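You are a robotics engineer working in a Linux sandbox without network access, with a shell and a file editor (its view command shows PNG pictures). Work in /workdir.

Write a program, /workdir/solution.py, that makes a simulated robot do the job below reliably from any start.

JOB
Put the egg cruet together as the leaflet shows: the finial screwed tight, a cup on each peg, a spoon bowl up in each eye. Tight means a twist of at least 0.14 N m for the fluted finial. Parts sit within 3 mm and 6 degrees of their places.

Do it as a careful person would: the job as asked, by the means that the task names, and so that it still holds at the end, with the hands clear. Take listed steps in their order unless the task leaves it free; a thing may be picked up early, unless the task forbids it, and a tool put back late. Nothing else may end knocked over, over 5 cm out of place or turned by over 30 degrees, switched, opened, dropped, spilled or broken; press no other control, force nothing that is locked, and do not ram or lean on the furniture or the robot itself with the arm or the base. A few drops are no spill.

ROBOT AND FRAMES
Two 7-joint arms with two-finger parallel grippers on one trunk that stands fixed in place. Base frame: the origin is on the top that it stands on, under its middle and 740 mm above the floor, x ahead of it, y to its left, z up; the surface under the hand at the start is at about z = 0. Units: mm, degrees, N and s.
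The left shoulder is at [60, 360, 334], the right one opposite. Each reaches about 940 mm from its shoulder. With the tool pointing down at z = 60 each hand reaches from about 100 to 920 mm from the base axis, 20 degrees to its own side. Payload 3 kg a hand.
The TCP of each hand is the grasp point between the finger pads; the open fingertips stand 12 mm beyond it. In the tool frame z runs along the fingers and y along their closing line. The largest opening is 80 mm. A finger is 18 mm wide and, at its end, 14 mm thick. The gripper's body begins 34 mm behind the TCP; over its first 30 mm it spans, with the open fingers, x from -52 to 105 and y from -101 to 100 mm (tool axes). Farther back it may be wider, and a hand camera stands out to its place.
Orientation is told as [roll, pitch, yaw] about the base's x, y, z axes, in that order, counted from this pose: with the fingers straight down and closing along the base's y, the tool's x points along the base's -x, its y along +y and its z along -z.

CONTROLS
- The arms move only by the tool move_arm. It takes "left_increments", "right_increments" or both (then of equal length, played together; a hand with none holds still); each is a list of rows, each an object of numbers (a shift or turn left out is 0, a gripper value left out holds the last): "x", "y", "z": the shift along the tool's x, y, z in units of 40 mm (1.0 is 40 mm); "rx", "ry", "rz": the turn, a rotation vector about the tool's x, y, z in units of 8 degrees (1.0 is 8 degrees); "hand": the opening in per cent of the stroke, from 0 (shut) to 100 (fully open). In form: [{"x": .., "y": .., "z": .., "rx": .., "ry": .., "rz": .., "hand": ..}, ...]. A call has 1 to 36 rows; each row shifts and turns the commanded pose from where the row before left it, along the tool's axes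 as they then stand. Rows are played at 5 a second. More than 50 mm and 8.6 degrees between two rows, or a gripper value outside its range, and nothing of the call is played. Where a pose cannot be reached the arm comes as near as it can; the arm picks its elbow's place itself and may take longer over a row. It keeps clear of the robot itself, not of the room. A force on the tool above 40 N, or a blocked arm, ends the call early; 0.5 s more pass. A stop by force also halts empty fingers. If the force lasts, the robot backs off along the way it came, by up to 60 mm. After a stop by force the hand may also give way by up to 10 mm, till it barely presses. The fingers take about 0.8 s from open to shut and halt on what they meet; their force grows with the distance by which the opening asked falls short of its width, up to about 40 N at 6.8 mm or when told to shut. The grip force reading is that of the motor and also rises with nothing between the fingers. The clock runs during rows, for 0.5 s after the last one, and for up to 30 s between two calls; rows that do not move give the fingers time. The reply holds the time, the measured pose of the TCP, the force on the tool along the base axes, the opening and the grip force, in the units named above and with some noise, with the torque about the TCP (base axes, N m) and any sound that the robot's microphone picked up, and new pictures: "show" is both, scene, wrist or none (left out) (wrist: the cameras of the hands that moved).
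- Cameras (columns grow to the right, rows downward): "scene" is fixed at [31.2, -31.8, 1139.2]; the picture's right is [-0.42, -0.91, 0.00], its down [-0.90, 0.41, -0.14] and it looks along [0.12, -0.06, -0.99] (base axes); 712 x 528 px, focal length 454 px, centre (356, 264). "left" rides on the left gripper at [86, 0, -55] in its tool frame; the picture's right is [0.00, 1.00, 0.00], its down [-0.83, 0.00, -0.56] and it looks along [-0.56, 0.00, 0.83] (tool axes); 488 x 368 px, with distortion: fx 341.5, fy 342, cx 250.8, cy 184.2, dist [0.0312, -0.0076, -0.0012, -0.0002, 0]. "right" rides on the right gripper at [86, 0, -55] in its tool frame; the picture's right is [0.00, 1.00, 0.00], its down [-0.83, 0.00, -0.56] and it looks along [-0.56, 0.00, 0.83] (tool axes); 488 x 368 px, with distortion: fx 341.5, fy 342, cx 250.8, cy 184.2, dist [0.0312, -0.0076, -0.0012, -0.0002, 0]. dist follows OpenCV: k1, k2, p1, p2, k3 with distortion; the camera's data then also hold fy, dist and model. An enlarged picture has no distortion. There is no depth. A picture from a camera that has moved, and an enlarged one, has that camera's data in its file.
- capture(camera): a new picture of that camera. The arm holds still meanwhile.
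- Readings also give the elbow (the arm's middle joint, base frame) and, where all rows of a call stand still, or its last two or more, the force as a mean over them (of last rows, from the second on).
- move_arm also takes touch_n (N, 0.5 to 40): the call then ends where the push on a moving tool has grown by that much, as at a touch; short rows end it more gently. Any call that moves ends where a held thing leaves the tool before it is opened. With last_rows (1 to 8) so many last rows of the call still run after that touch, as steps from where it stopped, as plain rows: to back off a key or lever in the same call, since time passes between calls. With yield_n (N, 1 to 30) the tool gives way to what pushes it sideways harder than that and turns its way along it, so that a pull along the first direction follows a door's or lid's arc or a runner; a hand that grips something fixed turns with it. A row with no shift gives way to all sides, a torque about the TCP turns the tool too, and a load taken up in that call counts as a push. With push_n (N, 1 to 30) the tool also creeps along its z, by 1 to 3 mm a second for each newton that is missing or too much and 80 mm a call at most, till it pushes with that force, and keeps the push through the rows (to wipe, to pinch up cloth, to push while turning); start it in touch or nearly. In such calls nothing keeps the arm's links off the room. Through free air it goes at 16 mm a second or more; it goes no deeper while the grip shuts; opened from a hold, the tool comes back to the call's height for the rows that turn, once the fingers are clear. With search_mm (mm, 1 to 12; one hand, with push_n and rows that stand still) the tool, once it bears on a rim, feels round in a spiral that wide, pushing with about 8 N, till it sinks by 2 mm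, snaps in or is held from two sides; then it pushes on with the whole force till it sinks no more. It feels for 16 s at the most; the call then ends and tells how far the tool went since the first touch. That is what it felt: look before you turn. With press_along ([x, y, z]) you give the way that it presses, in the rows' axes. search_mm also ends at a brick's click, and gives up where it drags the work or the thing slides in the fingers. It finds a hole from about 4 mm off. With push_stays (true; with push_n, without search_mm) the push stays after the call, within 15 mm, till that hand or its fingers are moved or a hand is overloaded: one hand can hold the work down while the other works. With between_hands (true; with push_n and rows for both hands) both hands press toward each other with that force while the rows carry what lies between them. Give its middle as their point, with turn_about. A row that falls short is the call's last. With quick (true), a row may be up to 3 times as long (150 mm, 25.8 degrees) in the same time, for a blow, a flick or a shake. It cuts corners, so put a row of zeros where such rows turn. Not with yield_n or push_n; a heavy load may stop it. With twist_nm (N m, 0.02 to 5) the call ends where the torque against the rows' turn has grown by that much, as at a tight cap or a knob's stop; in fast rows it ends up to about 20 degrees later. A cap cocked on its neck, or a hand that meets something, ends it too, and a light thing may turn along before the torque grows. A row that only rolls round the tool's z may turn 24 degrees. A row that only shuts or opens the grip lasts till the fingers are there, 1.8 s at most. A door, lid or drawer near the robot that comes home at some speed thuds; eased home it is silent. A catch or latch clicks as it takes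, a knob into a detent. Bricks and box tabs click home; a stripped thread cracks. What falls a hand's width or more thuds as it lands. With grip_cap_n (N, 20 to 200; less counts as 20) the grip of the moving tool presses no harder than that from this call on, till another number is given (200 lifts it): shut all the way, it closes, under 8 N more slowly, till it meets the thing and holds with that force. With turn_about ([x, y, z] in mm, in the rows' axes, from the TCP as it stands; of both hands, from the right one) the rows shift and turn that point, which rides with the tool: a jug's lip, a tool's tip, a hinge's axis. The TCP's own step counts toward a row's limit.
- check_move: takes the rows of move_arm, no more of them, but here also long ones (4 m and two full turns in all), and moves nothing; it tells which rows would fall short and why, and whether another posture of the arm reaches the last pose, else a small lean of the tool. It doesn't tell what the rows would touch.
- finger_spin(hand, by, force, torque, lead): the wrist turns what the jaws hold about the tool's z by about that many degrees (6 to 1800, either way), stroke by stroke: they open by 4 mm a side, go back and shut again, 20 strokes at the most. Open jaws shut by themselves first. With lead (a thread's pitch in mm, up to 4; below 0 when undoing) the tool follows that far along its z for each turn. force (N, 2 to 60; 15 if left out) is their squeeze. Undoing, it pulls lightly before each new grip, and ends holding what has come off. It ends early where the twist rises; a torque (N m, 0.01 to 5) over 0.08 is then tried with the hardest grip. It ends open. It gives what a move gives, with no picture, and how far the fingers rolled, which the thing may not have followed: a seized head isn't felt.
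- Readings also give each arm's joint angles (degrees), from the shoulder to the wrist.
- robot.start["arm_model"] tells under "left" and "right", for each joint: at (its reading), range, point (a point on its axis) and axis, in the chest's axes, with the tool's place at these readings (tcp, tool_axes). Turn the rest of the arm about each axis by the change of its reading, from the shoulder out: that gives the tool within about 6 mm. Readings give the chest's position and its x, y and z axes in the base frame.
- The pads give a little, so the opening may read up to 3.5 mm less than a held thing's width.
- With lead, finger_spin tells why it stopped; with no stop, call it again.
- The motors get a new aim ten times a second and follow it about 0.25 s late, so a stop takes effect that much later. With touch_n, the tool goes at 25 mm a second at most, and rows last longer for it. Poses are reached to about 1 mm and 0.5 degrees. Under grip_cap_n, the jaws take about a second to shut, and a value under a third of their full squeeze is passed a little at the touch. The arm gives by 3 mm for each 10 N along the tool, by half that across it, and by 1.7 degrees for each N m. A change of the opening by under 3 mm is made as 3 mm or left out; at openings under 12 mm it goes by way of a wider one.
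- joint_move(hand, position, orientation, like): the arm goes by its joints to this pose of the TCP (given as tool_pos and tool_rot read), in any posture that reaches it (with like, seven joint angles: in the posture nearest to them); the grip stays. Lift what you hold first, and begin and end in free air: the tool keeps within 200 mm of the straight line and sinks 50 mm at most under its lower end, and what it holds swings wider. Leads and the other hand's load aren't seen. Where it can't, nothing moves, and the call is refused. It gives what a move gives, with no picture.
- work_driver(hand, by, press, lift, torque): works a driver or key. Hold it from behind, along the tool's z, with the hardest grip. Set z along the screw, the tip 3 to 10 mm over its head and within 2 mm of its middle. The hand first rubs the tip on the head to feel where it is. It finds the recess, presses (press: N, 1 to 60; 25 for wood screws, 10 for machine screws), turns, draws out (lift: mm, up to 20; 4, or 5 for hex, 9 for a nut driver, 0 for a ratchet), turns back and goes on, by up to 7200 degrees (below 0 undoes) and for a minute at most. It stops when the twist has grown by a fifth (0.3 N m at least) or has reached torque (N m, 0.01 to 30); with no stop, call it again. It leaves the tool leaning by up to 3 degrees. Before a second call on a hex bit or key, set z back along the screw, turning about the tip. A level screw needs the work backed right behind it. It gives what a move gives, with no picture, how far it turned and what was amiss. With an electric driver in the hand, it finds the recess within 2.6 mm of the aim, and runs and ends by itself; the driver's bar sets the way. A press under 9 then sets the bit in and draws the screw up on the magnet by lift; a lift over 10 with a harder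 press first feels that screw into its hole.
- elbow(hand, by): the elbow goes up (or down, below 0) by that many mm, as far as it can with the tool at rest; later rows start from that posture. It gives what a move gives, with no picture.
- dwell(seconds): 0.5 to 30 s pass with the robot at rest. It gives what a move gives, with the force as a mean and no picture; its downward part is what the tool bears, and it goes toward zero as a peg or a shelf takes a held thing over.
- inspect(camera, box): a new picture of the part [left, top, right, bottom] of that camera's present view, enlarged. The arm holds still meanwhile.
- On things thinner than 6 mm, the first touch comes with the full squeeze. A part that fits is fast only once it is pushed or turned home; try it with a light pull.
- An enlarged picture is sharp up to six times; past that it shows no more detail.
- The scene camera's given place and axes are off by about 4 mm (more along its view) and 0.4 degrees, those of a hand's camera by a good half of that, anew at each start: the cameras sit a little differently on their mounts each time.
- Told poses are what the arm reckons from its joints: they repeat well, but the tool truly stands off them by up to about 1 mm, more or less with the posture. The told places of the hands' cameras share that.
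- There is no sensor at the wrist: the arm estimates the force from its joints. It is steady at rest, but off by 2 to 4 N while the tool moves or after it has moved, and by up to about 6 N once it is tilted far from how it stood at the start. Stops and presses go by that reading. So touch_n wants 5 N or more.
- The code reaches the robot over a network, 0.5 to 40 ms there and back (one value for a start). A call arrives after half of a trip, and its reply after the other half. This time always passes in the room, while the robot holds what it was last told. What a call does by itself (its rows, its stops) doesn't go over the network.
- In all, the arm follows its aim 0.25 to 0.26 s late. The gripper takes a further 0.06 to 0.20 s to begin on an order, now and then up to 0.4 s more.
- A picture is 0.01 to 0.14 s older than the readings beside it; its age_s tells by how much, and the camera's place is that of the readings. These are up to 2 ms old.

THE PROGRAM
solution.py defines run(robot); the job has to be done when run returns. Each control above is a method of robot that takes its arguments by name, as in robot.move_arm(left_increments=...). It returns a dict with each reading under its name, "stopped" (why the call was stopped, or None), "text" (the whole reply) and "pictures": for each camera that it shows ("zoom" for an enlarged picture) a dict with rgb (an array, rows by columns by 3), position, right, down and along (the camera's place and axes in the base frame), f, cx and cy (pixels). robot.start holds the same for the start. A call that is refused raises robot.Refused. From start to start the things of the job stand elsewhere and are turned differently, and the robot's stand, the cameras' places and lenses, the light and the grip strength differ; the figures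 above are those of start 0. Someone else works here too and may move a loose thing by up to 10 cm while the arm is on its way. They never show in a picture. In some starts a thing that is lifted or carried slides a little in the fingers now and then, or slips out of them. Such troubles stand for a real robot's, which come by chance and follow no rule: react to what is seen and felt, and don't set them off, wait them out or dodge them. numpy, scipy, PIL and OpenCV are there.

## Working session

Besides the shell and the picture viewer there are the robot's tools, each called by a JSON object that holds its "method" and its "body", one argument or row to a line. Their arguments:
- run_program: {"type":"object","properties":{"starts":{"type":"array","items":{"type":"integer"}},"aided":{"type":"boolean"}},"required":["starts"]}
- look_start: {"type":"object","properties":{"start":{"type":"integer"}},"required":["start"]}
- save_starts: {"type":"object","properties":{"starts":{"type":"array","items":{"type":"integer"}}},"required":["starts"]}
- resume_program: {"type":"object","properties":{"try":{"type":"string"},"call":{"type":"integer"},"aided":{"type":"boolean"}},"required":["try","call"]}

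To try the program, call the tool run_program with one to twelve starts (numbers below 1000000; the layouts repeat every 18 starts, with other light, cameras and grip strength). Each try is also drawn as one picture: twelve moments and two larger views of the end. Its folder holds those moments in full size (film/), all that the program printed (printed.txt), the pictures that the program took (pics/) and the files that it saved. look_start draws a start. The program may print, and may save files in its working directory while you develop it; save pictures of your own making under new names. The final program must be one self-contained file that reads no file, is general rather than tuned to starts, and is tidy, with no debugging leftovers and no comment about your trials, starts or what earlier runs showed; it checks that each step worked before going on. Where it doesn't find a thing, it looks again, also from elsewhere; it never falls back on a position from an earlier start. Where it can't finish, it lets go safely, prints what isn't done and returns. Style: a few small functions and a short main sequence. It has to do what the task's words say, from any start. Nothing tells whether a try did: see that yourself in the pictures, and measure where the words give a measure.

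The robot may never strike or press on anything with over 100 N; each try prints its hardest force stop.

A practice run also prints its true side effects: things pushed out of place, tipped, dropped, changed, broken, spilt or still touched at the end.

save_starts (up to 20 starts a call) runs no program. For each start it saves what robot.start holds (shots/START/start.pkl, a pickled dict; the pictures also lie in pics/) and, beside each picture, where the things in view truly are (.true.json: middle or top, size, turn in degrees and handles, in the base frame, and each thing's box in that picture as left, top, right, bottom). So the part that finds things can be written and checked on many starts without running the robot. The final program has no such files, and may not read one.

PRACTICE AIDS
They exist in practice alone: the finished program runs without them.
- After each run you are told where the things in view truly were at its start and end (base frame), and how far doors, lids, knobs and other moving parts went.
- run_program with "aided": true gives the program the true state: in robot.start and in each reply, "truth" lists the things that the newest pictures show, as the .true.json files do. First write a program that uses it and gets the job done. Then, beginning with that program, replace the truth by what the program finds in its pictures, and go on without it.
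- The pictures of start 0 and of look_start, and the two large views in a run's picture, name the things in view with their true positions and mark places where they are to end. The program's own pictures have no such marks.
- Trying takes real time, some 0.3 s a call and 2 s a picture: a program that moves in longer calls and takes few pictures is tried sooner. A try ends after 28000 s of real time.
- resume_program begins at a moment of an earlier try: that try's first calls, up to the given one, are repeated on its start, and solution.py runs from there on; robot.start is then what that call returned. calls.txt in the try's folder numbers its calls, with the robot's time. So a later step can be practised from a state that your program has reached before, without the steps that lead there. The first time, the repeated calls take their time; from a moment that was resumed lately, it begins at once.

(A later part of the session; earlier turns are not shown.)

```bash
cd /workdir && cat src/h_plan.py src/i_find.py src/j_cell.py
```

```text
# ---------------------------------------------------------------- planning grasps and ways

class Grip:
    """A way to hold a part: the frames between the pads, its width there, and the hand's tilts by preference."""

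    def __init__(self, frames, width, slack, tilts, lowest=0.0, release=3.2):
        self.frames, self.tilts, self.lowest = frames, tilts, lowest
        self.width, self.open, self.released = width, width + 2 * slack, width + 2 * release


TILTS = (45, 38, 52, 30, 15, 0, -15, -30, -38, -45, -52, 60, -60, 70, 80, -70)
STEEP_TILTS = (90, -90, 105, -105, 120, -120, 135, -135)
SKEWS = np.array([0, 10, -10, 20, -20])
GRIPS = {"rest": [Grip([shift(z=26)], 18.6, 6, (47, 52, 42), DISH_FLOOR)],
         "column": [Grip([shift(z=22)], 22, 9, (52, 45, 60, 38, 70, 80))],
         "carrier": [Grip([shift(z=9) @ turn("z", 30)], 71, 4.5, TILTS, release=4.5)],
         "collar": [Grip([shift(z=8)], 18.6, 9, TILTS)],
         "finial": [Grip([shift(z=21)], 25, 9, TILTS)],
         "cup": [Grip([shift(z=49)], 43, 8, TILTS)],
         "spoon": [Grip([shift(1, 0, 102) @ turn("z", side) for side in (90, 270)], 4.7, 9, (15, 30, 0, -15, -30)),
                   Grip([shift(z=98) @ turn("z", side) for side in (0, 180)], 19.4, 6, TILTS[:8])]}
FOOT_GRIP = Grip([shift(z=1)], 32, 7, (125, -125, 132, -132, 118, -118, 140, -140, 105, -105))
SPINS = {"carrier": range(0, 360, 60), "spoon": (0,)}
REVERSIBLE = ("column", "carrier", "collar")


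def all_grips(thing):
    """For just moving a part: its usual grips with any tilt, and one across the ends of a part that lies."""
    if thing.overturned:
        return [FOOT_GRIP]
    grips = [Grip(grip.frames, grip.width, (grip.open - grip.width) / 2, TILTS + STEEP_TILTS, grip.lowest)
             for grip in GRIPS[thing.kind]]
    if thing.lies and thing.shape.height < 60:
        to_rim = shift(z=12.5 * (thing.kind == "cup"))
        ends = [shift(z=thing.shape.height / 2) @ turn("x", side) @ to_rim for side in (90, -90)]
        grips.append(Grip(ends, thing.shape.height, 7, (0,)))
    return grips


class Stop:
    """A pose of the tool with its joint angles and its cost."""

    def __init__(self, tool=None, angles=None, cost=np.inf):
        self.tool, self.angles, self.cost = tool, angles, cost


def above(hand, stop, height):
    tool = raised(stop.tool, height)
    return Stop(tool, hand.chain.follow(stop.angles, tool[None], 20, 1.0)[0][0])


def stop_at(hand, tool):
    return Stop(tool, hand.chain.postures(tool[None])[0][0])


def crowding(gap):
    return max(12 - gap, 0) ** 2 / 25 if gap > 1 else np.inf


def best_stop(hand, space, tools, gap, extra=0.0, heights=(0, 15, 35, 60, 100, 150), bound=np.inf):
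    """Of these poses, each come to from above, the one that leaves the most room and strains the arm least."""
    if bound <= 0 or not len(tools):
        return Stop()
    tools = np.array(tools)
    angles, costs = hand.chain.postures(tools)
    costs, best = costs + extra, Stop(cost=bound)
    for refused in hand.refused:
        costs += 8 * np.exp(-np.square((tools - refused)[:, :3] @ [0, 0, -200, 1] / 60).sum(1))
        costs[np.abs(tools - refused).max((1, 2)) < 0.1] = np.inf
    for index in np.argsort(costs):
        if costs[index] >= best.cost:
            break
        cost = costs[index]
        for height in heights:
            if cost < best.cost:
                cost = max(cost, costs[index] + crowding(space.round_hand(raised(tools[index], height), gap)))
        if cost < best.cost:
            cost += crowding(space.round_arm(hand.chain, angles[index]) / 3)
            cost += 2 * crowding(hand.round_robot(tools[index], angles[index]) / 4)
        if cost < best.cost:
            best = Stop(tools[index], angles[index], cost)
    return best if best.tool is not None else Stop()


def alike(kind, frames):
    """The frames with every turn that leaves a part of this kind as it was."""
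    return [frame @ turn("z", spin) for frame in frames for spin in SPINS.get(kind, range(0, 360, 15))]


def grasps(thing, grip, tilt):
    """For each way to hold the thing with this tilt: its frame in the tool's, and the tool's poses that give that.

    A thing that lies may be come to askew; the closing fingers turn it straight.
    """
    tips, flipped = np.array([(-9, 0, 12), (9, 0, 12)]), shift(z=thing.shape.height) @ turn("x", 180)
    for end, middle in product([np.eye(4), flipped][:1 + (thing.kind in REVERSIBLE)], grip.frames):
        grasp = middle @ turn("y", tilt) @ DOWN @ shift(z=-3)
        frames = [frame for frame in alike(thing.kind, [thing.frame @ end])
                  if abs((frame @ grasp)[2, 1]) < 0.15 and (frame @ grasp)[2, 2] < -0.45]
        if frames and not thing.lies:
            grasp = raised(grasp, max(0, grip.lowest + 1.5 - apply(grasp, tips)[:, 2].min()))
            yield inverse(grasp), [frame @ grasp for frame in frames]
        for frame in frames * thing.lies:
            lowest = max((frame @ middle)[2, 3] - 7.5, apply(frame, thing.shape.hull)[:, 2].min() + 0.9)
            tool = raised(frame @ grasp, lowest - apply(frame @ grasp, tips)[:, 2].min())
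            yield inverse(tool) @ frame, [pose(tool[:3, 3], (turn("z", skew) @ tool)[:3, :3]) for skew in SKEWS]


class Plan:
    """Which hand takes a thing how, and where it lets go."""

    def __init__(self, thing=None, hand=None, grip=None, hold=None, pick=None, place=None, cost=np.inf):
        self.thing, self.hand, self.grip, self.hold = thing, hand, grip, hold
        self.pick, self.place, self.cost = pick, place, cost


def plan_place(space, hand, kind, grip, hold, goals, bound=np.inf):
    tools = np.array(alike(kind, goals)) @ inverse(hold)
    tools = tools[(tools[:, 2, 2] < 0.1) & (np.abs(tools[:, 2, 1]) < 0.35)]
    return best_stop(hand, space, tools, grip.released, bound=bound)


def plan_transfer(scene, hands, thing, goals, bound=np.inf, grips=None):
    """The cheapest way, if any, to take the thing and let go of it at one of the goals."""
    before, after, best = scene.space(), scene.space(without=thing), Plan(cost=bound)
    skew_costs = np.abs(SKEWS) / 3 if thing.lies else 0.0
    for grip in grips or GRIPS[thing.kind]:
        tilts = grip.tilts
        if thing.lies:
            tilts = sorted(tilts, key=lambda tilt: abs(abs(tilt) - 64) + 10 * (tilt < 0))
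        for rank, tilt in enumerate(tilts):
            for (hold, tools), hand in product(grasps(thing, grip, tilt), hands):
                cost = 0.15 * rank
                pick = best_stop(hand, before, tools, grip.open, skew_costs, bound=best.cost - cost)
                if pick.cost < np.inf:
                    place = plan_place(after, hand, thing.kind, grip, hold, goals, best.cost - cost - pick.cost)
                    if place.cost < np.inf:
                        best = Plan(thing, hand, grip, hold, pick, place, cost + pick.cost + place.cost)
    return best


def clearings(scene, thing):
    """The ways for the thing to rest at the roomiest spots on the board, or for a spoon in a free hole of a rack.

    What is overturned is laid on its side; the spoon rest then falls upright by itself.
    """
    if thing.kind == "spoon":
        return scene.free_holes(thing)
    spots = apply(scene.one("board").frame, lattice((100, 340, 0, 0, 0, 0), [20] * 6)[:, :3])
    cloud = scene.space(thing).cloud
    room = cKDTree(cloud[cloud[:, 2] > BOARD_TOP + 1, :2]).query(spots[:, :2])[0]
    tilts = (83,) if thing.overturned else RESTING[thing.kind]
    return [shift(*spot) @ turn("z", yaw) @ resting(thing.kind, tilt) for spot in peaks(spots, room, 70, 3)
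            for tilt in tilts for yaw in (range(0, 360, 60) if tilt % 180 else (0,))]


def cost_if(scene, hands, thing, goals, moved, frame, bound=np.inf):
    """What it would cost to take the thing to one of the goals if it, or another thing, stood in that frame."""
    known, moved.frame = moved.frame, frame
    cost = plan_transfer(scene, hands, thing, goals, bound).cost
    moved.frame = known
    return cost


def viewpoint(space, hand, target, distance, slants=(0, 15, 30), sides=range(0, 360, 30), rolls=range(0, 360, 30)):
    """A stop whose camera looks at the target from that far, slanted from the vertical as little as may be."""
    choices = [(slant, side, roll) for slant in slants for side in (sides if slant else (0,)) for roll in rolls]
    tools = [shift(*target) @ turn("z", side) @ turn("y", slant) @ turn("z", roll - side - 90) @ shift(z=distance)
             @ turn("x", 180) @ inverse(hand.mount) for slant, side, roll in choices]
    extra = np.array([slants.index(slant) + 0.02 * rolls.index(roll) for slant, _, roll in choices])
    return best_stop(hand, space, tools, 100, extra, (0, 60))


def way_up(hand, stop, height, outward):
    """Tool poses and joint angles from over the stop up to the height; they can lead away from the robot's body."""
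    low = raised(stop.tool, max(0, min(height, 130) - stop.tool[2, 3]))
    rise = np.array([outward * max(0, 300 - low[0, 3]), 0, max(0, height - low[2, 3])])
    tools = np.array([shift(*share * rise) @ low for share in np.linspace(0, 1, 2 + int(rise[0] / 50))])
    return tools, hand.chain.follow(stop.angles, tools, 20, 1.0)[0]


def room_along(space, hand, tools, angles, gap):
    room = min(min(space.round_hand(tool, gap), space.round_arm(hand.chain, step)) for tool, step in zip(tools, angles))
    return min([room] + [space.round_thing(hand.held.shape, tool @ hand.hold) for tool in tools if hand.held])


def routes(space, hand, end, lowest, gap):
    """Ways up, across by the joints, and down to the end with that opening; the roomy and low ones come first."""
    start = Stop(hand.tool, hand.angles)
    tight, near_body = [], min(start.tool[0, 3], end.tool[0, 3]) < 270
    for height, outward in product(np.arange(lowest, 450, 30), (0, 1) if near_body else (0,)):
        (up, up_angles), (down, down_angles) = (way_up(hand, stop, height, outward) for stop in (start, end))
        ends = np.clip([up_angles[-1], down_angles[-1]], hand.chain.low + 0.12, hand.chain.high - 0.12)
        angles = np.linspace(*ends, 3 + int(np.abs(ends[1] - ends[0]) @ [8, 8, 4, 8, 3, 3, 2]))
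        across = hand.chain.forward(angles)[0]
        room = min(room_along(space, hand, [*up[1:-1], *across], [*up_angles[1:-1], *angles], hand.gap),
                   room_along(space, hand, down[1:], down_angles[1:], gap),
                   *(hand.round_robot(*step) for step in zip(across[1:-1], angles[1:-1])))
        way = [*up[:-1], *across], angles[-1], [*down[-2::-1], end.tool]
        if room >= 18:
            yield way
        elif room >= 5:
            tight.append((room, way))
    yield from (way for _, way in sorted(tight, key=lambda entry: -entry[0]))


# ---------------------------------------------------------------- finding things

RESTING = {"rest": (0,), "column": (0, 90), "carrier": (0,), "collar": (0, 90), "finial": (0, 90), "cup": (0, 83, 180)}
LEAST_SHARE = {"rest": 0.48, "column": 0.48, "carrier": 0.5, "collar": 0.6, "finial": 0.45, "cup": 0.55,
               "spoon": 0.5, "bowl": 0.6}
LEAST_EVIDENCE = {"rest": 58, "column": 22, "carrier": 135, "collar": 31, "finial": 16, "cup": 78}


def resting(kind, tilt):
    """The frame of a part that rests on z = 0 with that tilt and its middle over the origin."""
    frame = turn("y", tilt) @ shift(z=-SHAPES[kind].height / 2)
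    return raised(frame, -apply(frame, SHAPES[kind].hull)[:, 2].min())


def hide(view, things, grow=2.0):
    """Disregard these things, with a margin (mm), in the view."""
    for thing in things:
        for piece in thing.shape.pieces:
            view.block(apply(thing.frame, piece), grow * view.scale(thing.middle))


def hide_surroundings(view, scene, hands, reach, grow=5.0):
    """Disregard the robot, the board's corners, the stand, the leaflet and what lies beyond that reach of the board."""
    for foot, radius in [((0, 0, 0), 68)] + [(hand.chain.shoulder * [1, 1, 0], 92) for hand in hands]:
        view.block(np.vstack([foot + (radius - 0.05 * z) * ring(radius, 20) + z * UP for z in range(0, 350, 40)]))
    board = scene.one("board").frame
    for x, y in product((-1, 1), repeat=2):
        view.block(apply(board, 12 * ring(12, 10) + (x * BOARD_HALF[0], y * BOARD_HALF[1], -4)))
    for side, axis in product((-1, 1), range(2)):
        beyond = lattice((1500, 1500, 0, 0, 0, 0), [50] * 6)[:, :3]
        beyond[:, axis] = side * (np.abs(beyond[:, axis]) + BOARD_HALF[axis] + reach)
        view.block(apply(board, beyond))
    hide(view, scene.all("board", "stand", "leaflet"), grow)


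def refit(view, scene, thing, span):
    """Fit a loose part anew within the span (mm) of its place; if it may lean, at any height and tilt too."""
    pivot = shift(*thing.middle) @ turn("z", heading(thing.frame[:, 2]) * thing.lies)
    swing = 8 if thing.lies or thing.kind in SPINS else 0
    slack = (30, 30, 0.3, 0, 3, 20) if thing.lies else (30, 30, 0.1, 0, 0, 3 * swing)
    fit = locate([view], thing.shape, thing.frame, pivot, (span, span, 0, 0, 0, swing), slack, 0.8, 2)
    if not (0.25 < fit.share < 0.7 and scene.may_lean(thing)):
        return fit
    middle = Thing(thing.kind, fit.frame).middle
    starts = [np.r_[nearer * unit(view.eye - middle), 0, 0, 0] for nearer in (-8, 4, 16, 28)]
    propped = max((refine([view], thing.shape, fit.frame, shift(*middle), [20] * 6, start, 2.5) for start in starts),
                  key=lambda other: other.evidence)
    return propped if propped.share > fit.share + 0.08 else fit


def refit_in_rack(view, spoon):
    """Fit the bowl of a spoon that stands in a rack; where it is not seen as expected, it may have turned."""
    def fit(yaw, slack):
        frame = spoon.frame @ turn("z", yaw)
        return locate([view], SHAPES["bowl"], frame, frame @ shift(z=RACK_TOP / 2), (1, 1, 0, 3, 3, 0),
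                      (1, 1, 0.2, 3, 3, slack))

    best = fit(0, 2)
    if best.share < 0.68:
        turned = max((fit(yaw, 10) for yaw in range(0, 360, 20)), key=lambda other: other.evidence)
        best = turned if turned.share > max(best.share + 0.08, 0.65) else best
    return best


def right_tone(view, thing):
    """Whether the black collar looks dark, and the cream column light."""
    columns, rows = np.clip(view.project(apply(thing.frame, thing.shape.skin)), 0, view.size - 1).astype(int).T
    tone = np.median(view.rgb[rows, columns].max(1)) / np.median(view.rgb.max(2))
    return {"collar": tone < 0.85, "column": tone > 0.85}.get(thing.kind, True)


def guesses(view, scene, point, span=30):
    """For each kind of part and each way that it can rest, its rough score and its best place near the point."""
    twists, pivot = lattice((span, span, 0, 0, 0, 0), [2] * 6), shift(*point[:2], scene.floor(point))
    for kind, usual in RESTING.items():
        for tilt in {*usual, *range(0, 181, 12)} if kind in scene.strayed & scene.lacking() else usual:
            yaws = range(0, 360, 12) if tilt % 180 else range(0, SPINS[kind][1], 6) if kind in SPINS else (0,)
            frames = [pivot @ turn("z", yaw) @ resting(kind, tilt) for yaw in yaws]
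            scores = np.array([rough_scores(view, SHAPES[kind], frame, pivot, twists, 1.5) for frame in frames])
            which, where = np.unravel_index(scores.argmax(), scores.shape)
            thing = Thing(kind, twist(twists[where]) @ frames[which])
            height = thing.middle[2] + scene.floor(thing.middle) - pivot[2, 3]
            thing.frame = shift(*view.ground(view.project(thing.middle), height) - thing.middle) @ thing.frame
            if tilt in (*usual, 180) or scene.may_lean(thing):
                yield scores.max(), thing


def identify(view, scene, point):
    """The part that best explains the edges near the point, or None; one that may lean can be half hidden."""
    best, most = None, 0
    for _, thing in sorted(guesses(view, scene, point), key=lambda guess: -guess[0])[:6]:
        fit = refit(view, scene, thing, 2.5)
        thing.frame, leeway = fit.frame, 0.55 if thing.kind in scene.lacking() and scene.may_lean(thing) else 1
        if (fit.evidence > max(most, leeway * LEAST_EVIDENCE[thing.kind]) and fit.share > LEAST_SHARE[thing.kind]
                and fit.shown > leeway * 0.6 and right_tone(view, thing) and not scene.overlaps(thing)):
            best, most = thing, fit.evidence
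    return best


# ---------------------------------------------------------------- moving about and looking

class Cell:
    """The two hands and the scene that they work in; one hand is parked while the other works."""

    def __init__(self, robot):
        self.robot, self.scene = robot, Scene()
        self.hands = [Hand(robot, side) for side in ("left", "right")]
        self.active, self.surveys = self.hands[1], 0

    def traverse(self, hand, stop, lowest, gap=80):
        """Take the first way to the stop that the arm's own check agrees with; empty fingers arrive with that gap."""
        gap = hand.gap if hand.held else gap
        for across, angles, down in islice(routes(self.scene.space(hand.held), hand, stop, lowest, gap), 10):
            if hand.can_reach(*across, *down):
                hand.go(*across, rest=0)
                if not hand.held and np.abs(hand.angles - angles).max() > 0.35:
                    with suppress(self.robot.Refused):
                        hand.swing_to(across[-1], angles)
                if not hand.held:
                    hand.open(gap)
                return hand.go(*down, rest=3)
        raise NoWay(f"no free way for the {hand.side} hand")

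    def park(self, hand):
        if apart(hand.tool, hand.parking) > 20:
            self.traverse(hand, stop_at(hand, hand.parking), 380)

    def travel(self, hand, stop, lowest=240, gap=80):
        self.park(self.hands[hand is self.hands[0]])
        self.active = hand
        self.traverse(hand, stop, lowest, gap)

    def approach(self, hand, stop, height, lowest=240, gap=80):
        """Go to that height over the stop; tells whether the arm got there and could go on down."""
        hand.refused.append(stop.tool)
        with suppress(NoWay):
            self.travel(hand, above(hand, stop, height), lowest, gap)
            if not height or hand.can_reach(stop.tool):
                hand.refused.pop()
                return True
        return False

    def open_up(self, hand):
        """Open the empty fingers as far as there is room, for a free view."""
        space = self.scene.space()
        free = list(takewhile(lambda gap: space.round_hand(hand.tool, gap) > 12, np.linspace(hand.gap, 80, 9)))
        hand.open(max(free, default=hand.gap))

    def go_and_view(self, point, distance, **options):
        """Bring a camera, that of the working hand if it can, to look at the point; gives its hand."""
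        for hand in 2 * sorted(self.hands, key=lambda hand: hand is not self.active):
            stop = viewpoint(self.scene.space(), hand, point, distance, **options)
            if stop.cost < 3 and self.approach(hand, stop, 0, 240 if self.scene.one("leaflet") else 380):
                return hand
        raise NoWay("there is no place to look from")

    def find_stand(self):
        """Find the stand and the board that it stands on."""
        for y in (0, -250, 250):
            view, guess = self.go_and_view((350, y, 0), 520, rolls=(0, 180)).look(), shift(350, y, BOARD_TOP)
            fit = locate([view], SHAPES["stand"], guess, guess, (160, 280, 0, 0, 0, 0), (50, 50, 3, 0, 0, 0), 4, 8)
            place = shift(*fit.frame[:2, 3], BOARD_TOP)
            board = locate([view], SHAPES["board"], place, place, (0, 0, 0, 0, 0, 30), (2, 2, 3, 0, 0, 20), 4)
            if fit.share > 0.35 and board.share > 0.5:
                frame = place @ turn("z", heading(board.frame[:, 0]))
                self.scene.things += [Thing("stand", frame), Thing("board", frame)]
                return
        raise Trouble("the stand was not found")

    def set_up_camera(self, hand):
        """Learn how the hand's camera sits, from views of the stand; gives the stand's frame as this arm sees it."""
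        stand, views = self.scene.one("stand").frame, []
        for side, height in ((-100, 285), (0, 185), (100, 235), (-50, 210), (50, 260)):
            side = side * np.sign(hand.chain.shoulder[1]) + heading(stand[:3, 3] - hand.chain.shoulder)
            tool = shift(*stand[:2, 3], height) @ turn("z", side) @ shift(x=-15) @ turn("y", 12) @ DOWN
            self.travel(hand, stop_at(hand, tool), 240 if views else 380)
            views.append(hand.look())
            if len(views) >= 3:
                with suppress(Trouble):
                    hand.mount_error, stand = calibrate(views, stand)
                    return stand
        raise Trouble(f"the {hand.side} camera could not be set up")

    def find_leaflet(self):
        """The leaflet stands behind the board, in the arms' way."""
        board, views = self.scene.one("board"), []
        guess = board.frame @ shift(BOARD_HALF[0] + 70, 0, -BOARD_TOP)
        for y in (-130, 130, 0, 260, -260):
            views.append(self.go_and_view(apply(guess, (-90, y, 0)), 520, rolls=(180, 0, 150, 210)).look())
            views[-1].block(apply(board.frame, board.shape.hull), 3)
            fit = locate(views, SHAPES["leaflet"], guess, guess, (70, 150, 0, 0, 0, 20), (50, 50, 0, 0, 0.3, 10), 6, 6)
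            if len(views) > 1 and fit.share > 0.75 - 0.05 * len(views):
                self.scene.things.append(Thing("leaflet", fit.frame))
                return
        raise Trouble("the leaflet was not found")

    def set_up(self):
        self.scene = Scene()
        self.find_stand()
        frame = np.mean([self.set_up_camera(hand) for hand in self.hands[::-1]], axis=0)
        self.scene.one("stand").frame = self.scene.one("board").frame = frame
        self.scene.things += [Thing("spoon", hole) for hole in self.scene.free_holes()]
        self.find_leaflet()
        for _ in range(2):
            self.survey()

    def survey(self):
        """Look the whole table over; later rounds look from other places, more keenly, and only while parts lack."""
        offset = np.array([(0, 0), (50, -150), (-50, 110)][self.surveys % 3])
        for place in ((100, -280), (-150, -280), (-150, 60), (-150, 400), (100, 400), (100, 60)):
            if self.scene.lacking():
                with suppress(Trouble):
                    self.look_over(apply(self.scene.one("board").frame, (*place + offset, 0)))
        self.surveys, self.scene.lost = self.surveys + 1, []

    def search(self):
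        """Look for the parts that have gone from their places: near there first, then everywhere."""
        places, self.scene.lost = self.scene.lost, []
        for place in places:
            if self.scene.lacking():
                with suppress(Trouble):
                    self.look_over(place)
        if places and self.scene.lacking():
            self.survey()

    def look_over(self, point):
        """Bring the scene up to date round the point: forget the parts that are gone, and enter new ones."""
        hand, scene = self.go_and_view(point, 420, rolls=(0, 180, 30, -30, 150, 210, 90, -90)), self.scene
        view, loose = hand.look(), scene.loose(*RESTING)
        for spoon in [Thing("spoon", hole) for hole in scene.free_holes()]:
            if len(scene.all("spoon")) < COUNTS["spoon"] and view.shows(view.project(spoon.middle)):
                scene.things += [spoon] * self.sees(hand, spoon)
        reach, contrast = (280, 0.055) if self.surveys and scene.lacking() else (170, 0.08)
        hide_surroundings(view, scene, self.hands, reach)
        hide(view, [thing for thing in scene.things if thing not in loose])
        for thing in sorted(loose, key=lambda thing: -thing.middle[2]):
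            fit = Fit([view], thing.shape, thing.frame, 2.0)
            if fit.shown < 0.6 or fit.share > 0.55 or self.confirm(hand, thing):
                hide(view, [thing], 3)
        for _ in range(16):
            pixel, busy = view.busiest(8 * view.scale(point), contrast)
            if busy < (0.12 if scene.lacking() else 0.35):
                break
            spot = view.ground(pixel, scene.floor(view.ground(pixel, 25)) + 16)
            zoom = hand.look(spot[None], 60)
            hide_surroundings(zoom, scene, self.hands, reach, 0 if scene.strayed & scene.lacking() else 5)
            hide(zoom, scene.things, 0.5)
            view.block(spot + 18 * ring(18, 5))
            if thing := identify(zoom, scene, spot):
                scene.things.append(thing)
                hide(view, [thing], 3)

    def close_up(self, hand, thing, margin):
        """An enlarged view of the thing, without what stands before it."""
        view = hand.look(apply(thing.frame, thing.shape.hull), margin)
        reach = np.linalg.norm(thing.middle - view.eye) - 15
        hide(view, [other for other in self.scene.all(*GRIPS) if np.linalg.norm(other.middle - view.eye) < reach], 0.5)
        return view

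    def sees(self, hand, thing):
        """Look closely whether a loose part is near its known place; if so, fit it anew."""
        view = self.close_up(hand, thing, 14)
        fit = refit_in_rack(view, thing) if thing.kind == "spoon" else refit(view, self.scene, thing, 8)
        if seen := bool(fit.share > LEAST_SHARE["bowl" if thing.kind == "spoon" else thing.kind] - 0.07):
            thing.frame = fit.frame
        return seen

    def confirm(self, hand, thing):
        """Whether a loose part is still near its known place; else it is forgotten."""
        if not self.sees(hand, thing):
            self.scene.drop(thing)
        return thing in self.scene.things
```

```bash
cd /workdir && cat src/k_hands.py src/l_job.py dev/debug.py dev/drop.py
```

```text
# ---------------------------------------------------------------- taking and placing

SQUEEZE, HOVER = 20, 60
SLIDES = {"collar": 7, "spoon": 28}  # so far over its seat a threaded part may be let go, to spare the fingers room


def choose_plan(cell, things, goals, bound, grips=None):
    """The best plan for any of the things that the arm's own check agrees with, or None; goes over the thing."""
    for _ in range(8):
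        best = Plan(cost=bound)
        for thing in things:
            if best.cost > 2.5:
                plan = plan_transfer(cell.scene, cell.hands, thing, goals, best.cost, grips)
                best = plan if plan.thing else best
        if not best.thing:
            break
        if cell.approach(best.hand, best.pick, HOVER, gap=best.grip.open):
            return best
    return None


def gripped(hand):
    return max(1.5, hand.held_by.width - 5) < hand.gap < hand.held_by.width + 3


def check_grip(hand):
    if not gripped(hand):
        raise Trouble(f"the {hand.held.kind} is not in the fingers (opening {hand.gap} mm)")


def take(cell, plan):
    """From above the thing: look, go down, grip it and lift it."""
    hand, thing, known = plan.hand, plan.thing, plan.thing.frame
    cell.open_up(hand)
    if not cell.confirm(hand, thing):
        hand.refused.append(plan.pick.tool)
        raise Trouble(f"the {thing.kind} is not where it was seen")
    tool = thing.frame @ inverse(known) @ plan.pick.tool
    if np.linalg.norm(untwist(inverse(tool) @ plan.pick.tool)[3:]) > 20:
        raise Trouble(f"the {thing.kind} has turned")
    if cell.scene.space().round_hand(tool, plan.grip.open) < 0.5:
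        raise Trouble(f"there is no room for the fingers at the {thing.kind}")
    hand.open(plan.grip.open)
    hand.go(raised(tool, HOVER - 10), rest=0)
    if not hand.move(tool, stride=20, touch_n=9) and apart(hand.tool, tool) > 2:
        hand.refused.append(plan.pick.tool)
        raise Trouble(f"the fingers met something at the {thing.kind}")
    hand.settle(tool)
    hand.grip(0, SQUEEZE)
    hand.held, hand.hold, hand.held_by, thing.seat = thing, plan.hold, plan.grip, None
    check_grip(hand)
    hand.go(raised(tool, RACK_TOP + 12 if thing.kind == "spoon" else 25), stride=15)
    check_grip(hand)


def see_held(hand, also=(), caution=1.0):
    """A view of the held thing and its frame: near where it was thought to be, unless it has clearly slid."""
    check_grip(hand)
    shape = hand.held.shape
    view = hand.look(np.vstack([apply(hand.tool @ hand.hold, shape.hull), *also]), 8)
    frame, pivot = view.tool @ hand.hold, view.tool
    reach = 15 if hand.held.kind == "column" else 6
    spans, slack = (reach, 0, reach, 0, 12, 0), (3, 0.3, 3, 0.7, 4, 0.7)
    if hand.held.kind == "spoon":
        pivot = pivot @ turn("y", np.degrees(np.arctan2(hand.hold[0, 2], hand.hold[2, 2])))
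        spans, slack = (3, 0, 2, 6, 9, 10), (3, 0.7, 2, 5, 7, 7)
    usual = refine([view], shape, frame, pivot, np.divide(slack, 5 * caution), reach=1.2)
    slid = locate([view], shape, frame, pivot, spans, slack, 1.0, 4)
    deeper = abs((slid.frame - usual.frame)[:3, 3] @ view.camera[:3, 2])
    doubt = caution * (0.1 * abs(usual.evidence) + 6) + shape.spacing * (deeper / 2) ** 3
    fit = slid if slid.evidence > usual.evidence + doubt or slid.share > max(usual.share + 0.28, 0.6) else usual
    return view, fit.frame if fit.share > LEAST_SHARE[hand.held.kind] - 0.1 else frame


def measure_hold(hand, caution=1.0):
    view, frame = see_held(hand, caution=caution)
    hand.hold = inverse(view.tool) @ frame


def gauge_spoon(cell, hand, seat):
    """Measure how the spoon sits in the fingers where its handle shows best: over the bare board, near the seat."""
    eye, board = (inverse(hand.hold) @ hand.mount)[:3, 3], cell.scene.one("board").frame
    places = np.array(list(product((0, 60, -60, 110), (-168, 168), range(-120, 121, 30))))
    tools = [shift(*apply(board, (x, y, 0))) @ turn("z", heading(seat[:, 0]) + yaw) @ shift(*eye * 110 / eye[2])
             @ inverse(hand.hold) for x, y, yaw in places]
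    detours = np.abs(places[:, 2]) / 60 + [apart(tool, hand.tool) / 200 for tool in tools]
    for _ in range(3):
        stop = best_stop(hand, cell.scene.space(hand.held), tools, hand.gap, detours, (0,))
        if stop.tool is not None and cell.approach(hand, stop, 0, 100):
            return measure_hold(hand, 0.2)
    measure_hold(hand)


def line_up(cell, hand, goals, clearance):
    """Bring the held thing right over one of the goals, just clear of its pin; gives that goal."""
    for _ in range(6):
        space = cell.scene.space(hand.held)
        stop = plan_place(space, hand, hand.held.kind, hand.held_by, hand.hold, goals)
        if stop.tool is None:
            raise Trouble(f"there is no way to place the {hand.held.kind} as it is held")
        if cell.approach(hand, stop, clearance + 16, 100):
            goal = stop.tool @ hand.hold
            if hand.held.kind != "spoon":
                measure_hold(hand)
            tool = goal @ inverse(hand.hold)
            if space.round_hand(tool, hand.held_by.released) > 1 and apart(tool, stop.tool) < 15:
                hand.settle(raised(tool, clearance + 6))
                return goal
    raise Trouble(f"the {hand.held.kind} could not be lined up")


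def lower(hand, goal, clearance):
    """Let the held thing down over its pin until it rests; tells whether it came down all the way."""
    tool, searches = goal @ inverse(hand.hold), 0
    while searches < 3:
        before = hand.tool[2, 3] - tool[2, 3]
        hand.move(raised(tool, -3), stride=5, touch_n=12)
        check_grip(hand)
        height = hand.tool[2, 3] - tool[2, 3]
        if height > 2.5 and (height > clearance - 4 or height > before - 3):
            hand.move(hand.aim, rest=3, push_n=10, search_mm=5, press_along=(-hand.tool[2, :3]).tolist())
            height, searches = hand.tool[2, 3] - tool[2, 3], searches + 1
        if height <= min(7, clearance / 2 + 0.5) or height > clearance - 2:
            return height < clearance - 1.5
        tool = shift(*hand.tool[:2, 3] - tool[:2, 3]) @ tool
    return False


def let_go(cell, hand, frame=None):
    """Open just enough and rise clear; the thing is then where it was held, or in that frame."""
    thing, hand.held = hand.held, None
    thing.frame = hand.tool @ hand.hold if frame is None else frame
    hand.grip(hand.held_by.released)
    hand.go(raised(hand.tool, HOVER), stride=15)
    cell.open_up(hand)


def set_down(cell, hand, goals):
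    """Lay the held thing on the board, or stand a spoon in a rack, at one of the goals."""
    if hand.held.kind == "spoon":
        return seat_spoon(cell, hand, goals, SHAPES["hole"], BOARD_TOP + RACK_TOP)
    goal = line_up(cell, hand, goals, 5)
    for _ in range(2):
        hand.move(raised(goal @ inverse(hand.hold), -0.5), stride=3, touch_n=6)
        if (hand.tool @ hand.hold - goal)[2, 3] < 2:
            break
    let_go(cell, hand, goal)


def seat_on_pin(cell, hand, seats, pin_top):
    """Put the held part over the rod or a peg, down to one of the seats; gives that seat."""
    slide = SLIDES.get(hand.held.kind, 0)
    clearance = pin_top - seats[0][2, 3] - slide
    for _ in range(3):
        goal = line_up(cell, hand, [raised(seat, slide) for seat in seats], clearance)
        if lower(hand, goal, clearance):
            let_go(cell, hand)
            return raised(goal, -slide)
        hand.go(raised(hand.tool, clearance + 16 - (hand.tool @ hand.hold)[2, 3] + goal[2, 3]), stride=10)
    raise Trouble(f"the {hand.held.kind} does not go on")


def ways_to_socket(hand, socket, top):
    """The level ways to the socket's middle from the held spoon's handle: as that was gauged, and as it is seen now."""
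    view, seen = see_held(hand, [top])
    gauged, known = view.tool @ hand.hold, shift(*top - socket.height * UP)
    hide(view, [Thing("spoon", gauged)], 0.4)
    fit = locate([view], socket, known, known, (2.5, 2.5, 0, 0, 0, 0), (2, 2, 0.1, 0, 0, 0), 0.4)
    middle = (fit.frame if fit.share > 0.4 else known)[:3, 3]
    return [(middle - apply(spoon, max(0, top[2] - spoon[2, 3]) * UP))[:2] for spoon in (gauged, seen)]


def enter_socket(hand, socket, top, wary):
    """Aim the handle at the socket and put its end in; tells whether it is seen to be in. Else it is lifted out."""
    for limit in (0.5, 0.7, 0.9, 1.2):
        way, seen_way = ways_to_socket(hand, socket, top)
        if wary and np.linalg.norm(way - seen_way) > 2.5:
            return False
        if np.linalg.norm(way) < limit:
            break
        better = shift(*0.9 * way) @ hand.aim
        hand.go(raised(better, 8), better, stride=4, rest=3)
    start = hand.aim
    if hand.move(raised(start, top[2] - 13 - (hand.tool @ hand.hold)[2, 3]), stride=3, touch_n=8):
        if np.linalg.norm(ways_to_socket(hand, socket, top)[1]) < 4:
            return True
    hand.go(raised(start, 10), stride=10)
    return False


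def seat_spoon(cell, hand, seats, socket, height):
    """Stand the held spoon in one of the seats, through the socket that ends at that height; gives that seat."""
    space, drop = cell.scene.space(hand.held), min(SLIDES["spoon"], height - seats[0][2, 3] - 25)
    for attempt in range(5):
        gauge_spoon(cell, hand, seats[0])
        goal = line_up(cell, hand, [raised(seat, drop) for seat in seats], height - seats[0][2, 3] - drop)
        if enter_socket(hand, socket, np.r_[goal[:2, 3], height], wary=attempt == 0):
            seat, tip = raised(goal, -drop), (hand.aim @ hand.hold)[2, 3]
            tools = [raised(hand.aim, seat[2, 3] + left - tip) for left in np.linspace(min(4, drop), drop, 7)]
            free = [tool for tool in tools if space.round_hand(tool, hand.held_by.released) > 5]
            hand.move((free + tools[-1:])[0], stride=5, touch_n=8)
            let_go(cell, hand, seat)
            return seat
    raise Trouble("the spoon does not go in")


# ---------------------------------------------------------------- the job

STACK = ("rest", "column", "carrier", "collar", "finial")
SEATED_SHARE = {"rest": 0.25, "column": 0.4, "carrier": 0.4, "collar": 0.5, "finial": 0.37, "cup": 0.47, "bowl": 0.52}
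THREAD, PITCH, TORQUES = 7.0, 1.25, (0.2, 0.2, 0.2, 0.2, 0.17, 0.17, 0.15)


def free_seats(cell, kind):
    """The frames in which a part of this kind is still to be let go."""
    stand = cell.scene.one("stand").frame
    if kind in STACK:
        below = sum(SHAPES[part].height for part in STACK[:STACK.index(kind)])
        seats = [stand @ shift(z=TRAY_FLOOR + below + THREAD * (kind == "finial"))]
    elif kind == "cup":
        seats = [stand @ peg @ shift(z=TRAY_FLOOR) for peg in PEGS]
    else:
        depth = SHAPES["rest"].height + SHAPES["column"].height - DISH_FLOOR
        seats = [raised(cell.scene.one("carrier").frame, -depth) @ eye @ turn("z", 180) for eye in EYES]
    taken = [thing.seat for thing in cell.scene.all(kind) if thing.seat is not None]
    return [seat for seat in seats if all(np.linalg.norm((seat - other)[:2, 3]) > 12 for other in taken)]


def make_room(cell, thing, goals, bound):
    """Lay the thing where it is better to take, or else put aside the neighbour that is most in the way."""
    scene, cost = cell.scene, partial(cost_if, cell.scene, cell.hands, thing, goals)
    moves = [(thing, [spot for spot in clearings(scene, thing) if thing.overturned or cost(thing, spot, 4) < 4])]
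    movable = scene.loose(*RESTING) + scene.all("cup") * scene.on_tray(thing)
    without = {other: cost(other, shift(z=-500)) for other in movable
               if 0 < apart(other.frame, thing.frame) < 170 and not other.put_aside}
    neighbours = sorted(without, key=lambda other: (without[other], apart(other.frame, thing.frame)))
    for mover, frames in moves + [(other, clearings(scene, other)) for other in neighbours if without[other] <= bound]:
        if plan := frames and choose_plan(cell, [mover], frames, bound, all_grips(mover)):
            take(cell, plan)
            mover.put_aside = True
            return set_down(cell, plan.hand, frames)


def choices(cell, kind):
    """Lists of goals to plan for, in turn; spoons go far from the right arm first."""
    goals = [raised(seat, SLIDES.get(kind, 0)) for seat in free_seats(cell, kind)]
    goals.sort(key=lambda goal: -np.linalg.norm(goal[:3, 3] - cell.hands[1].chain.shoulder))
    return [[goal] for goal in goals] if kind == "spoon" else [goals]


def fetch(cell, kind):
    """Find a loose part of this kind and pick it up; gives the place that the grip was chosen for."""
    scene = cell.scene
    for bound in (7, 7, *[np.inf] * 4):
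        cell.search()
        if not scene.loose(kind):
            cell.survey()
        if not scene.loose(kind):
            raise Trouble(f"no loose {kind} was found")
        things = list(filter(scene.on_tray, scene.loose(kind))) or scene.loose(kind)
        first = min(things, key=lambda thing: (not thing.lies, -round(thing.middle[0] / 30), -thing.middle[1]))
        if kind != "spoon":
            with suppress(NoWay):
                cell.look_over(first.middle)
        if first in scene.things:
            things = sorted(set(things) & set(scene.things), key=lambda thing: apart(thing.frame, first.frame))
            for goals in choices(cell, kind):
                if plan := choose_plan(cell, things, goals, bound):
                    take(cell, plan)
                    return plan.place.tool @ plan.hold
            make_room(cell, first, sum(choices(cell, kind), []), bound)
    raise Trouble(f"the {kind} could not be taken")


def seen_in_seat(cell, hand, thing, seat):
    """Look whether the part stands in this seat; if so, enter it there."""
    thing.frame, kind, swing = (seat, "bowl", 5) if thing.kind == "spoon" else (seat, thing.kind, 0)
    view, pivot = cell.close_up(hand, thing, 10), seat @ shift(z=58 if swing else 0)
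    spans, slack = (2, 2, 0, swing, swing, 3 * swing), (2, 2, 0.5, 0.5 + swing, 0.5 + swing, 5 + swing)
    fit = locate([view], SHAPES[kind], seat, pivot, spans, slack)
    if fit.share < SEATED_SHARE[kind] or fit.shown < 0.3:
        return False
    thing.seat = seat
    if thing.kind == "carrier":
        thing.frame = shift(*seat[:3, 3]) @ turn("z", heading(fit.frame[:, 0]))
    return True


def check_seated(cell, thing, seat):
    """Make sure that the part stands in its seat, if need be from other sides; else forget it."""
    outward = heading(seat[:3, 3] - cell.scene.one("stand").frame[:3, 3]) if thing.kind not in STACK else 180
    for side in (None, outward, outward + 60, outward - 60):
        with suppress(NoWay):
            hand = cell.active if side is None else cell.go_and_view(
                apply(seat, thing.shape.height / 2 * UP), 260, slants=(40, 25), sides=(side, side + 20, side - 20))
            if seen_in_seat(cell, hand, thing, seat):
                return
    cell.scene.drop(thing)
    raise Trouble(f"the {thing.kind} is not seen in its place")


def recover(cell):
    """After trouble: lay down what is still held, get clear, and see whether what slipped fell into its seat."""
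    hand, thing = cell.active, cell.active.held
    if thing and gripped(hand):
        return set_down(cell, hand, clearings(cell.scene, thing))
    if thing:
        thing.frame, hand.held = hand.tool @ hand.hold, None
        hand.grip(max(hand.gap + 6, hand.held_by.released))
    hand.move(raised(hand.tool, np.clip(220 - hand.tool[2, 3], 0, 100)), stride=20)
    cell.open_up(hand)
    if thing:
        seats = free_seats(cell, thing.kind)
        under = [seat for seat in seats if np.linalg.norm((seat - thing.frame)[:2, 3]) < 10]
        check_seated(cell, thing, under[0]) if under else cell.scene.drop(thing)


def put_in_place(cell, kind):
    """Take one part of this kind, unless it is in the hand already, to a free seat."""
    if not free_seats(cell, kind):
        return
    planned = None if cell.active.held else fetch(cell, kind)
    hand, thing, seats = cell.active, cell.active.held, free_seats(cell, kind)
    if thing.kind != kind:
        raise Trouble(f"the {thing.kind} is still in the hand")
    if kind == "spoon":
        seats = seats if planned is None else [min(seats, key=lambda seat: apart(seat, planned))]
        top = cell.scene.one("carrier").frame[2, 3] + SHAPES["eye"].height
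        seat = seat_spoon(cell, hand, seats, SHAPES["eye"], top)
    else:
        seat = seat_on_pin(cell, hand, seats, BOARD_TOP + (PEG_TOP if kind == "cup" else ROD_TOP))
    check_seated(cell, thing, seat)
    if not free_seats(cell, kind):
        for mistaken in cell.scene.loose(kind):
            cell.scene.drop(mistaken)


def persist(cell, step, *arguments, tries=8):
    """Do a step, and try it anew after trouble."""
    for left in reversed(range(tries)):
        try:
            return step(cell, *arguments)
        except Exception as trouble:
            if not left:
                raise
            print(f"Trying anew: {trouble}")
            with suppress(Exception):
                recover(cell)


def fill(cell, kind):
    """Put parts of this kind in place until none of their seats is free."""
    for _ in range(COUNTS[kind] + 4):
        persist(cell, put_in_place, kind)
    if free_seats(cell, kind):
        raise Trouble(f"a place for a {kind} is still empty")


def spin_finial(cell, degrees, torque):
    """Turn the finial by its flutes; tells whether that torque was reached."""
    finial, (grip,) = cell.scene.one("finial"), GRIPS["finial"]
    tools = [frame @ grip.frames[0] @ shift(z=2) @ DOWN for frame in alike("finial", [finial.frame])]
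    for hand in 2 * sorted(cell.hands, key=lambda hand: hand is not cell.active):
        stop = best_stop(hand, cell.scene.space(), tools, grip.open)
        if stop.tool is not None and cell.approach(hand, stop, 45, 200, grip.open):
            break
    else:
        raise NoWay("the finial is out of reach")
    hand.go(stop.tool, stride=20, touch_n=8)
    hand.settle(stop.tool)
    hand.grip(0, 200)
    if abs(hand.gap - grip.width) > 3.5:
        raise Trouble("the finial is not between the fingers")
    lead = float(np.copysign(PITCH, degrees))
    hand.read(cell.robot.finger_spin(hand=hand.side, by=degrees, force=15, torque=torque, lead=lead))
    hand.aim, tight = hand.tool, "rose to the torque" in (hand.reply["stopped"] or "")
    sunk = np.clip((finial.seat - finial.frame + stop.tool - hand.tool)[2, 3], 0, THREAD)
    finial.frame = raised(finial.seat, -sunk)
    hand.grip(grip.open)
    hand.go(raised(hand.tool, HOVER), stride=15)
    return tight


def finial_gap(cell):
    """Look from the side how far the finial stands over the collar, and how the carrier is turned."""
    finial, carrier = cell.scene.one("finial"), cell.scene.one("carrier")
    hand, middle = cell.go_and_view(finial.middle, 240, slants=(45, 35)), raised(finial.seat, -THREAD / 2)
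    view = hand.look(np.vstack([apply(thing.frame, thing.shape.hull) for thing in (finial, carrier)]), 8)
    fit = locate([view], finial.shape, middle, middle, (0, 0, 5, 0, 0, 0), (0.3, 0.3, 8, 0.3, 0.3, 0))
    hide(view, cell.scene.all("collar", "finial"), 0.5)
    turned = locate([view], carrier.shape, carrier.frame, carrier.frame, (0, 0, 0, 0, 0, 28), (0.7, 0.7, 0.5, 0, 0, 20))
    if turned.share > LEAST_SHARE["carrier"] - 0.1:
        carrier.frame = shift(*carrier.frame[:3, 3]) @ turn("z", heading(turned.frame[:, 0]))
    return (fit.frame - finial.seat)[2, 3] + THREAD


def tighten(cell):
    """Screw the finial down until it takes the torque; where it binds too high up, ease it back first."""
    finial = cell.scene.one("finial")
    for torque in TORQUES:
        if spin_finial(cell, 1500, torque):
            if min(finial_gap(cell), THREAD - apart(finial.frame, finial.seat)) < 2.5:
                finial.frame = raised(finial.seat, -THREAD)
                return
            spin_finial(cell, -400, 0.3)
    raise Trouble("the finial is not tight")


def get_clear(cell):
    """Empty the hand, on a free spot or else right below, and take it out of the way."""
    hand = cell.active
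    for _ in range(2):
        with suppress(Exception):
            if hand.held:
                recover(cell)
    with suppress(Exception):
        if hand.held:
            hand.move(raised(hand.tool, -hand.tool[2, 3]), stride=10, touch_n=6)
            let_go(cell, hand)
        hand.move(raised(hand.tool, np.clip(220 - hand.tool[2, 3], 0, 200)), stride=20)
        cell.park(hand)


def run(robot):
    cell = Cell(robot)
    steps = {"finding the parts": partial(persist, cell, Cell.set_up),
             **{f"placing the {kind}": partial(fill, cell, kind) for kind in STACK},
             "tightening the finial": partial(persist, cell, tighten),
             **{f"placing the {kind}s": partial(fill, cell, kind) for kind in ("cup", "spoon")}}
    try:
        for name in list(steps):
            steps[name]()
            del steps[name]
    except Exception as trouble:
        print(f"Giving up: {trouble}. Not done: {', '.join(steps)}.")
    get_clear(cell)


# ---- dev only: logging wrappers
import re, pickle, time, sys, functools, traceback
from PIL import Image
LOG=open('log.txt','w',buffering=1); STATE={'n':0,'t':0.0,'calls':0,'pic':0}
def log(*a): print('[%d %.0fs]'%(STATE['calls'],STATE['t']),*a,file=LOG)
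def P(F): return '(%.1f %.1f %.1f) ln %.1f'%(*F[:3,3],lean(F))
def desc(T): return '(%d %d %d) yaw %d tilt %d'%(*T[:3,3],heading(np.cross(T[:3,1],UP)),np.degrees(np.arcsin(T[2,0])))
def overlay(name,view,shape,frames):
    im=view.rgb.copy(); im[view.blocked>0]=im[view.blocked>0]*0.75
    for F,cols in zip(frames,(((80,120,255),(80,120,255)),((255,255,0),(255,0,0)))[-len(frames):]):
        pts,dd=placed_outline(view,shape,F); w=view.nearest_edges(pts,dd,max(1,0.3*view.scale(pts.mean(0))))[2]
        for (x,y),ww in zip(view.project(pts).round().astype(int),w):
            if 0<=x<im.shape[1] and 0<=y<im.shape[0]: im[y,x]=cols[int(ww<.4)]
    Image.fromarray(im[::-1,::-1]).save('o%03d_%s.png'%(STATE['calls'],name))
    d={k:v for k,v in view.__dict__.items() if k not in('responses','tensor')}
    pickle.dump((d,frames),open('o%03d_%s.pkl'%(STATE['calls'],name),'wb'))
_locate=locate
def locate(views,shape,frame,pivot,*a,**k):
    fit=_locate(views,shape,frame,pivot,*a,**k); f=sys._getframe(1); who=f.f_code.co_name
    if who=='refit': who=f.f_back.f_code.co_name
    if who=='fit':
        if a[1][-1]>5: return fit
        who='sees'
    if who=="sees" and "look_over" in [x.name for x in traceback.extract_stack()[-6:]] and fit.share>0.45: return fit
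    if who not in('identify','calibrate','<listcomp>'):
        kind=[n for n in SHAPES if SHAPES[n] is shape][0]
        log(' ',who,kind,'d',untwist(inverse(pivot)@fit.frame@inverse(frame)@pivot).round(1),'share %.2f shown %.2f ev %.0f'%(fit.share,fit.shown,fit.evidence),P(fit.frame))
        overlay(who+'_'+kind,views[-1],shape,[frame,fit.frame])
    return fit
_refine=refine
def refine(views,shape,frame,pivot,*a,**k):
    fit=_refine(views,shape,frame,pivot,*a,**k)
    if sys._getframe(1).f_code.co_name=='see_held': log('  usual d',untwist(inverse(pivot)@fit.frame@inverse(frame)@pivot).round(1),'share %.2f ev %.0f'%(fit.share,fit.evidence))
    return fit
def logged(owner,name,fmt):
    f=getattr(owner,name) if owner else globals()[name]
    @functools.wraps(f)
    def g(*a,**k):
        t=time.process_time(); r=f(*a,**k)
        try: s=fmt(r,*a)
        except Exception as e: s='logfail %r'%e
        if s: log(name,s,'cpu %.0f'%(time.process_time()-t))
        return r
    setattr(owner,name,g) if owner else globals().__setitem__(name,g)
logged(None,'identify',lambda r,v,sc,p,*a:r and '%s -> %s'%(p[:2].round(),(r.kind,r.middle.round(1).tolist(),round(lean(r.frame)))))
logged(None,'calibrate',lambda r,*a:'%s %s'%(untwist(r[0]).round(1),P(r[1])))
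logged(None,'choose_plan',lambda p,*a:'none' if p is None else '%s %s %s cost %.1f | %s -> %s'%(p.thing.kind,p.thing.middle.round(),p.hand.side,p.cost,desc(p.pick.tool),desc(p.place.tool)))
logged(None,'lower',lambda r,h,g,c:'%s dz %.1f'%(r,(h.tool@h.hold)[2,3]-g[2,3]))
logged(None,'make_room',lambda r,*a:'done')
logged(None,'tighten',lambda r,*a:'done')
logged(None,'take',lambda r,c,p:'gap %.1f'%p.hand.gap)
logged(Scene,'drop',lambda r,s,*t:t and str([(x.kind,x.middle.round().tolist()) for x in t]))
_print=print
def print(*a,**k):
    _print(*a,**k)
    if 'file' not in k: log('!!',*a)
def instrument(robot):
    for name in('move_arm','capture','inspect','check_move','joint_move','finger_spin','dwell'):
        def mk(f,name):
            def g(**k):
                r=f(**k); STATE['calls']+=1; STATE['t']=r.get('time',STATE['t']) or STATE['t']; s='left' if 'left_increments' in k or k.get('hand')=='left' else 'right'
                if r.get('stopped') or r.get('sound') or (name=='move_arm' and 'out of reach' in r['text']):
                    log('  *',name,re.sub(r'the commanded pose.*|the force on the tool |stopped in ','',r.get('stopped') or 'reach')[:90],r.get('sound') or '',r[s+'_tool_pos'],'F',r[s+'_ft_force'],'gap',r[s+'_finger_gap'])
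                return r
            return g
        setattr(robot,name,mk(getattr(robot,name),name))
_run=run
def run(robot):
    np.set_printoptions(suppress=True,linewidth=200); instrument(robot); t=time.time()
    try: _run(robot)
    finally: log('END real %.0f cpu %.0f'%(time.time()-t,time.process_time()))
logged(None,'ways_to_socket',lambda r,*a:'%s seen %s'%(r[0].round(2),r[1].round(2)))
logged(None,'gauge_spoon',lambda r,c,h,s:desc(h.tool)+' '+P(h.tool@h.hold))
logged(None,'finial_gap',lambda r,*a:'%.1f'%r)
logged(Cell,'approach',lambda r,c,h,s,*a:not r and 'refused %s %s'%(h.side,desc(s.tool)))
# ---- dev only: lets parts fall on the way, to exercise the recovery; logs the truth of fallen parts
DROP={'armed':None,'left':{'rest':1,'column':1,'cup':3},'seen':[],'any':False,'rng':None}
_take2=take
def take(cell,plan):
    _take2(cell,plan); k=plan.thing.kind; DROP['armed']=None
    if DROP['left'].get(k,0)>0 and DROP['rng'].random()<(0.55 if k=='cup' else 0.9) and not plan.thing.foot_up:
        DROP['left'][k]-=1; DROP['armed']=plan.hand
_traverse=Cell.traverse
def traverse(self,hand,stop,lowest,gap=80):
    if DROP['armed'] is hand and hand.held:
        for across,angles,down in islice(routes(self.scene.space(hand.held),hand,stop,lowest,hand.gap),10):
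            if hand.can_reach(*across,*down):
                DROP['armed']=None; DROP['any']=True
                rows=hand.rows([*across,*down],40,8); n=len(rows); k=int(DROP['rng'].uniform(0.35,1.0)*n)
                rows=rows[:k+2]+[{}]; rows[max(k-1,0)]['hand']=min(100,(hand.gap+10)/0.8); rows+=[{'hand':0},{},{},{}]
                for i in range(0,len(rows),36): hand.read(hand.robot.move_arm(**{hand.side+'_increments':rows[i:i+36]}))
                hand.aim=hand.tool; log('DROPPED',hand.held.kind,'row',k,'of',n,desc(hand.tool),'gap',hand.gap)
                raise Trouble('test drop')
    return _traverse(self,hand,stop,lowest,gap)
Cell.traverse=traverse
_look=Hand.look
def look(self,points=None,margin=0.0):
    return _look(self,points,margin)
def note_truth(r):
    for t in r.get('truth') or []:
        c=np.array(t['centre'],float)
        if not any(n==t['name'] and np.linalg.norm(c-p)<6 for n,p in DROP['seen']) and DROP.get('free',lambda:True)():
            DROP['seen'].append((t['name'],c))
            if DROP['any'] and 'spoon' !=t['name'][-5:]: log('TRUTH',t['name'],c.round().tolist(),'tilt',t.get('tilt'),'yaw',t.get('yaw'))
_run2=run
def run(robot):
    DROP['rng']=np.random.default_rng(int(abs(robot.start['pictures']['left']['rgb'].astype(np.int64).sum())))
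    cap=robot.capture
    def capture(**k):
        r=cap(**k); tr=r.get('truth')
        note_truth({'truth':tr['things'] if isinstance(tr,dict) else tr}); return r
    robot.capture=capture
    _run2(robot)
_pip=put_in_place
def put_in_place(cell,kind):
    if kind=='spoon': return
    return _pip(cell,kind)
```

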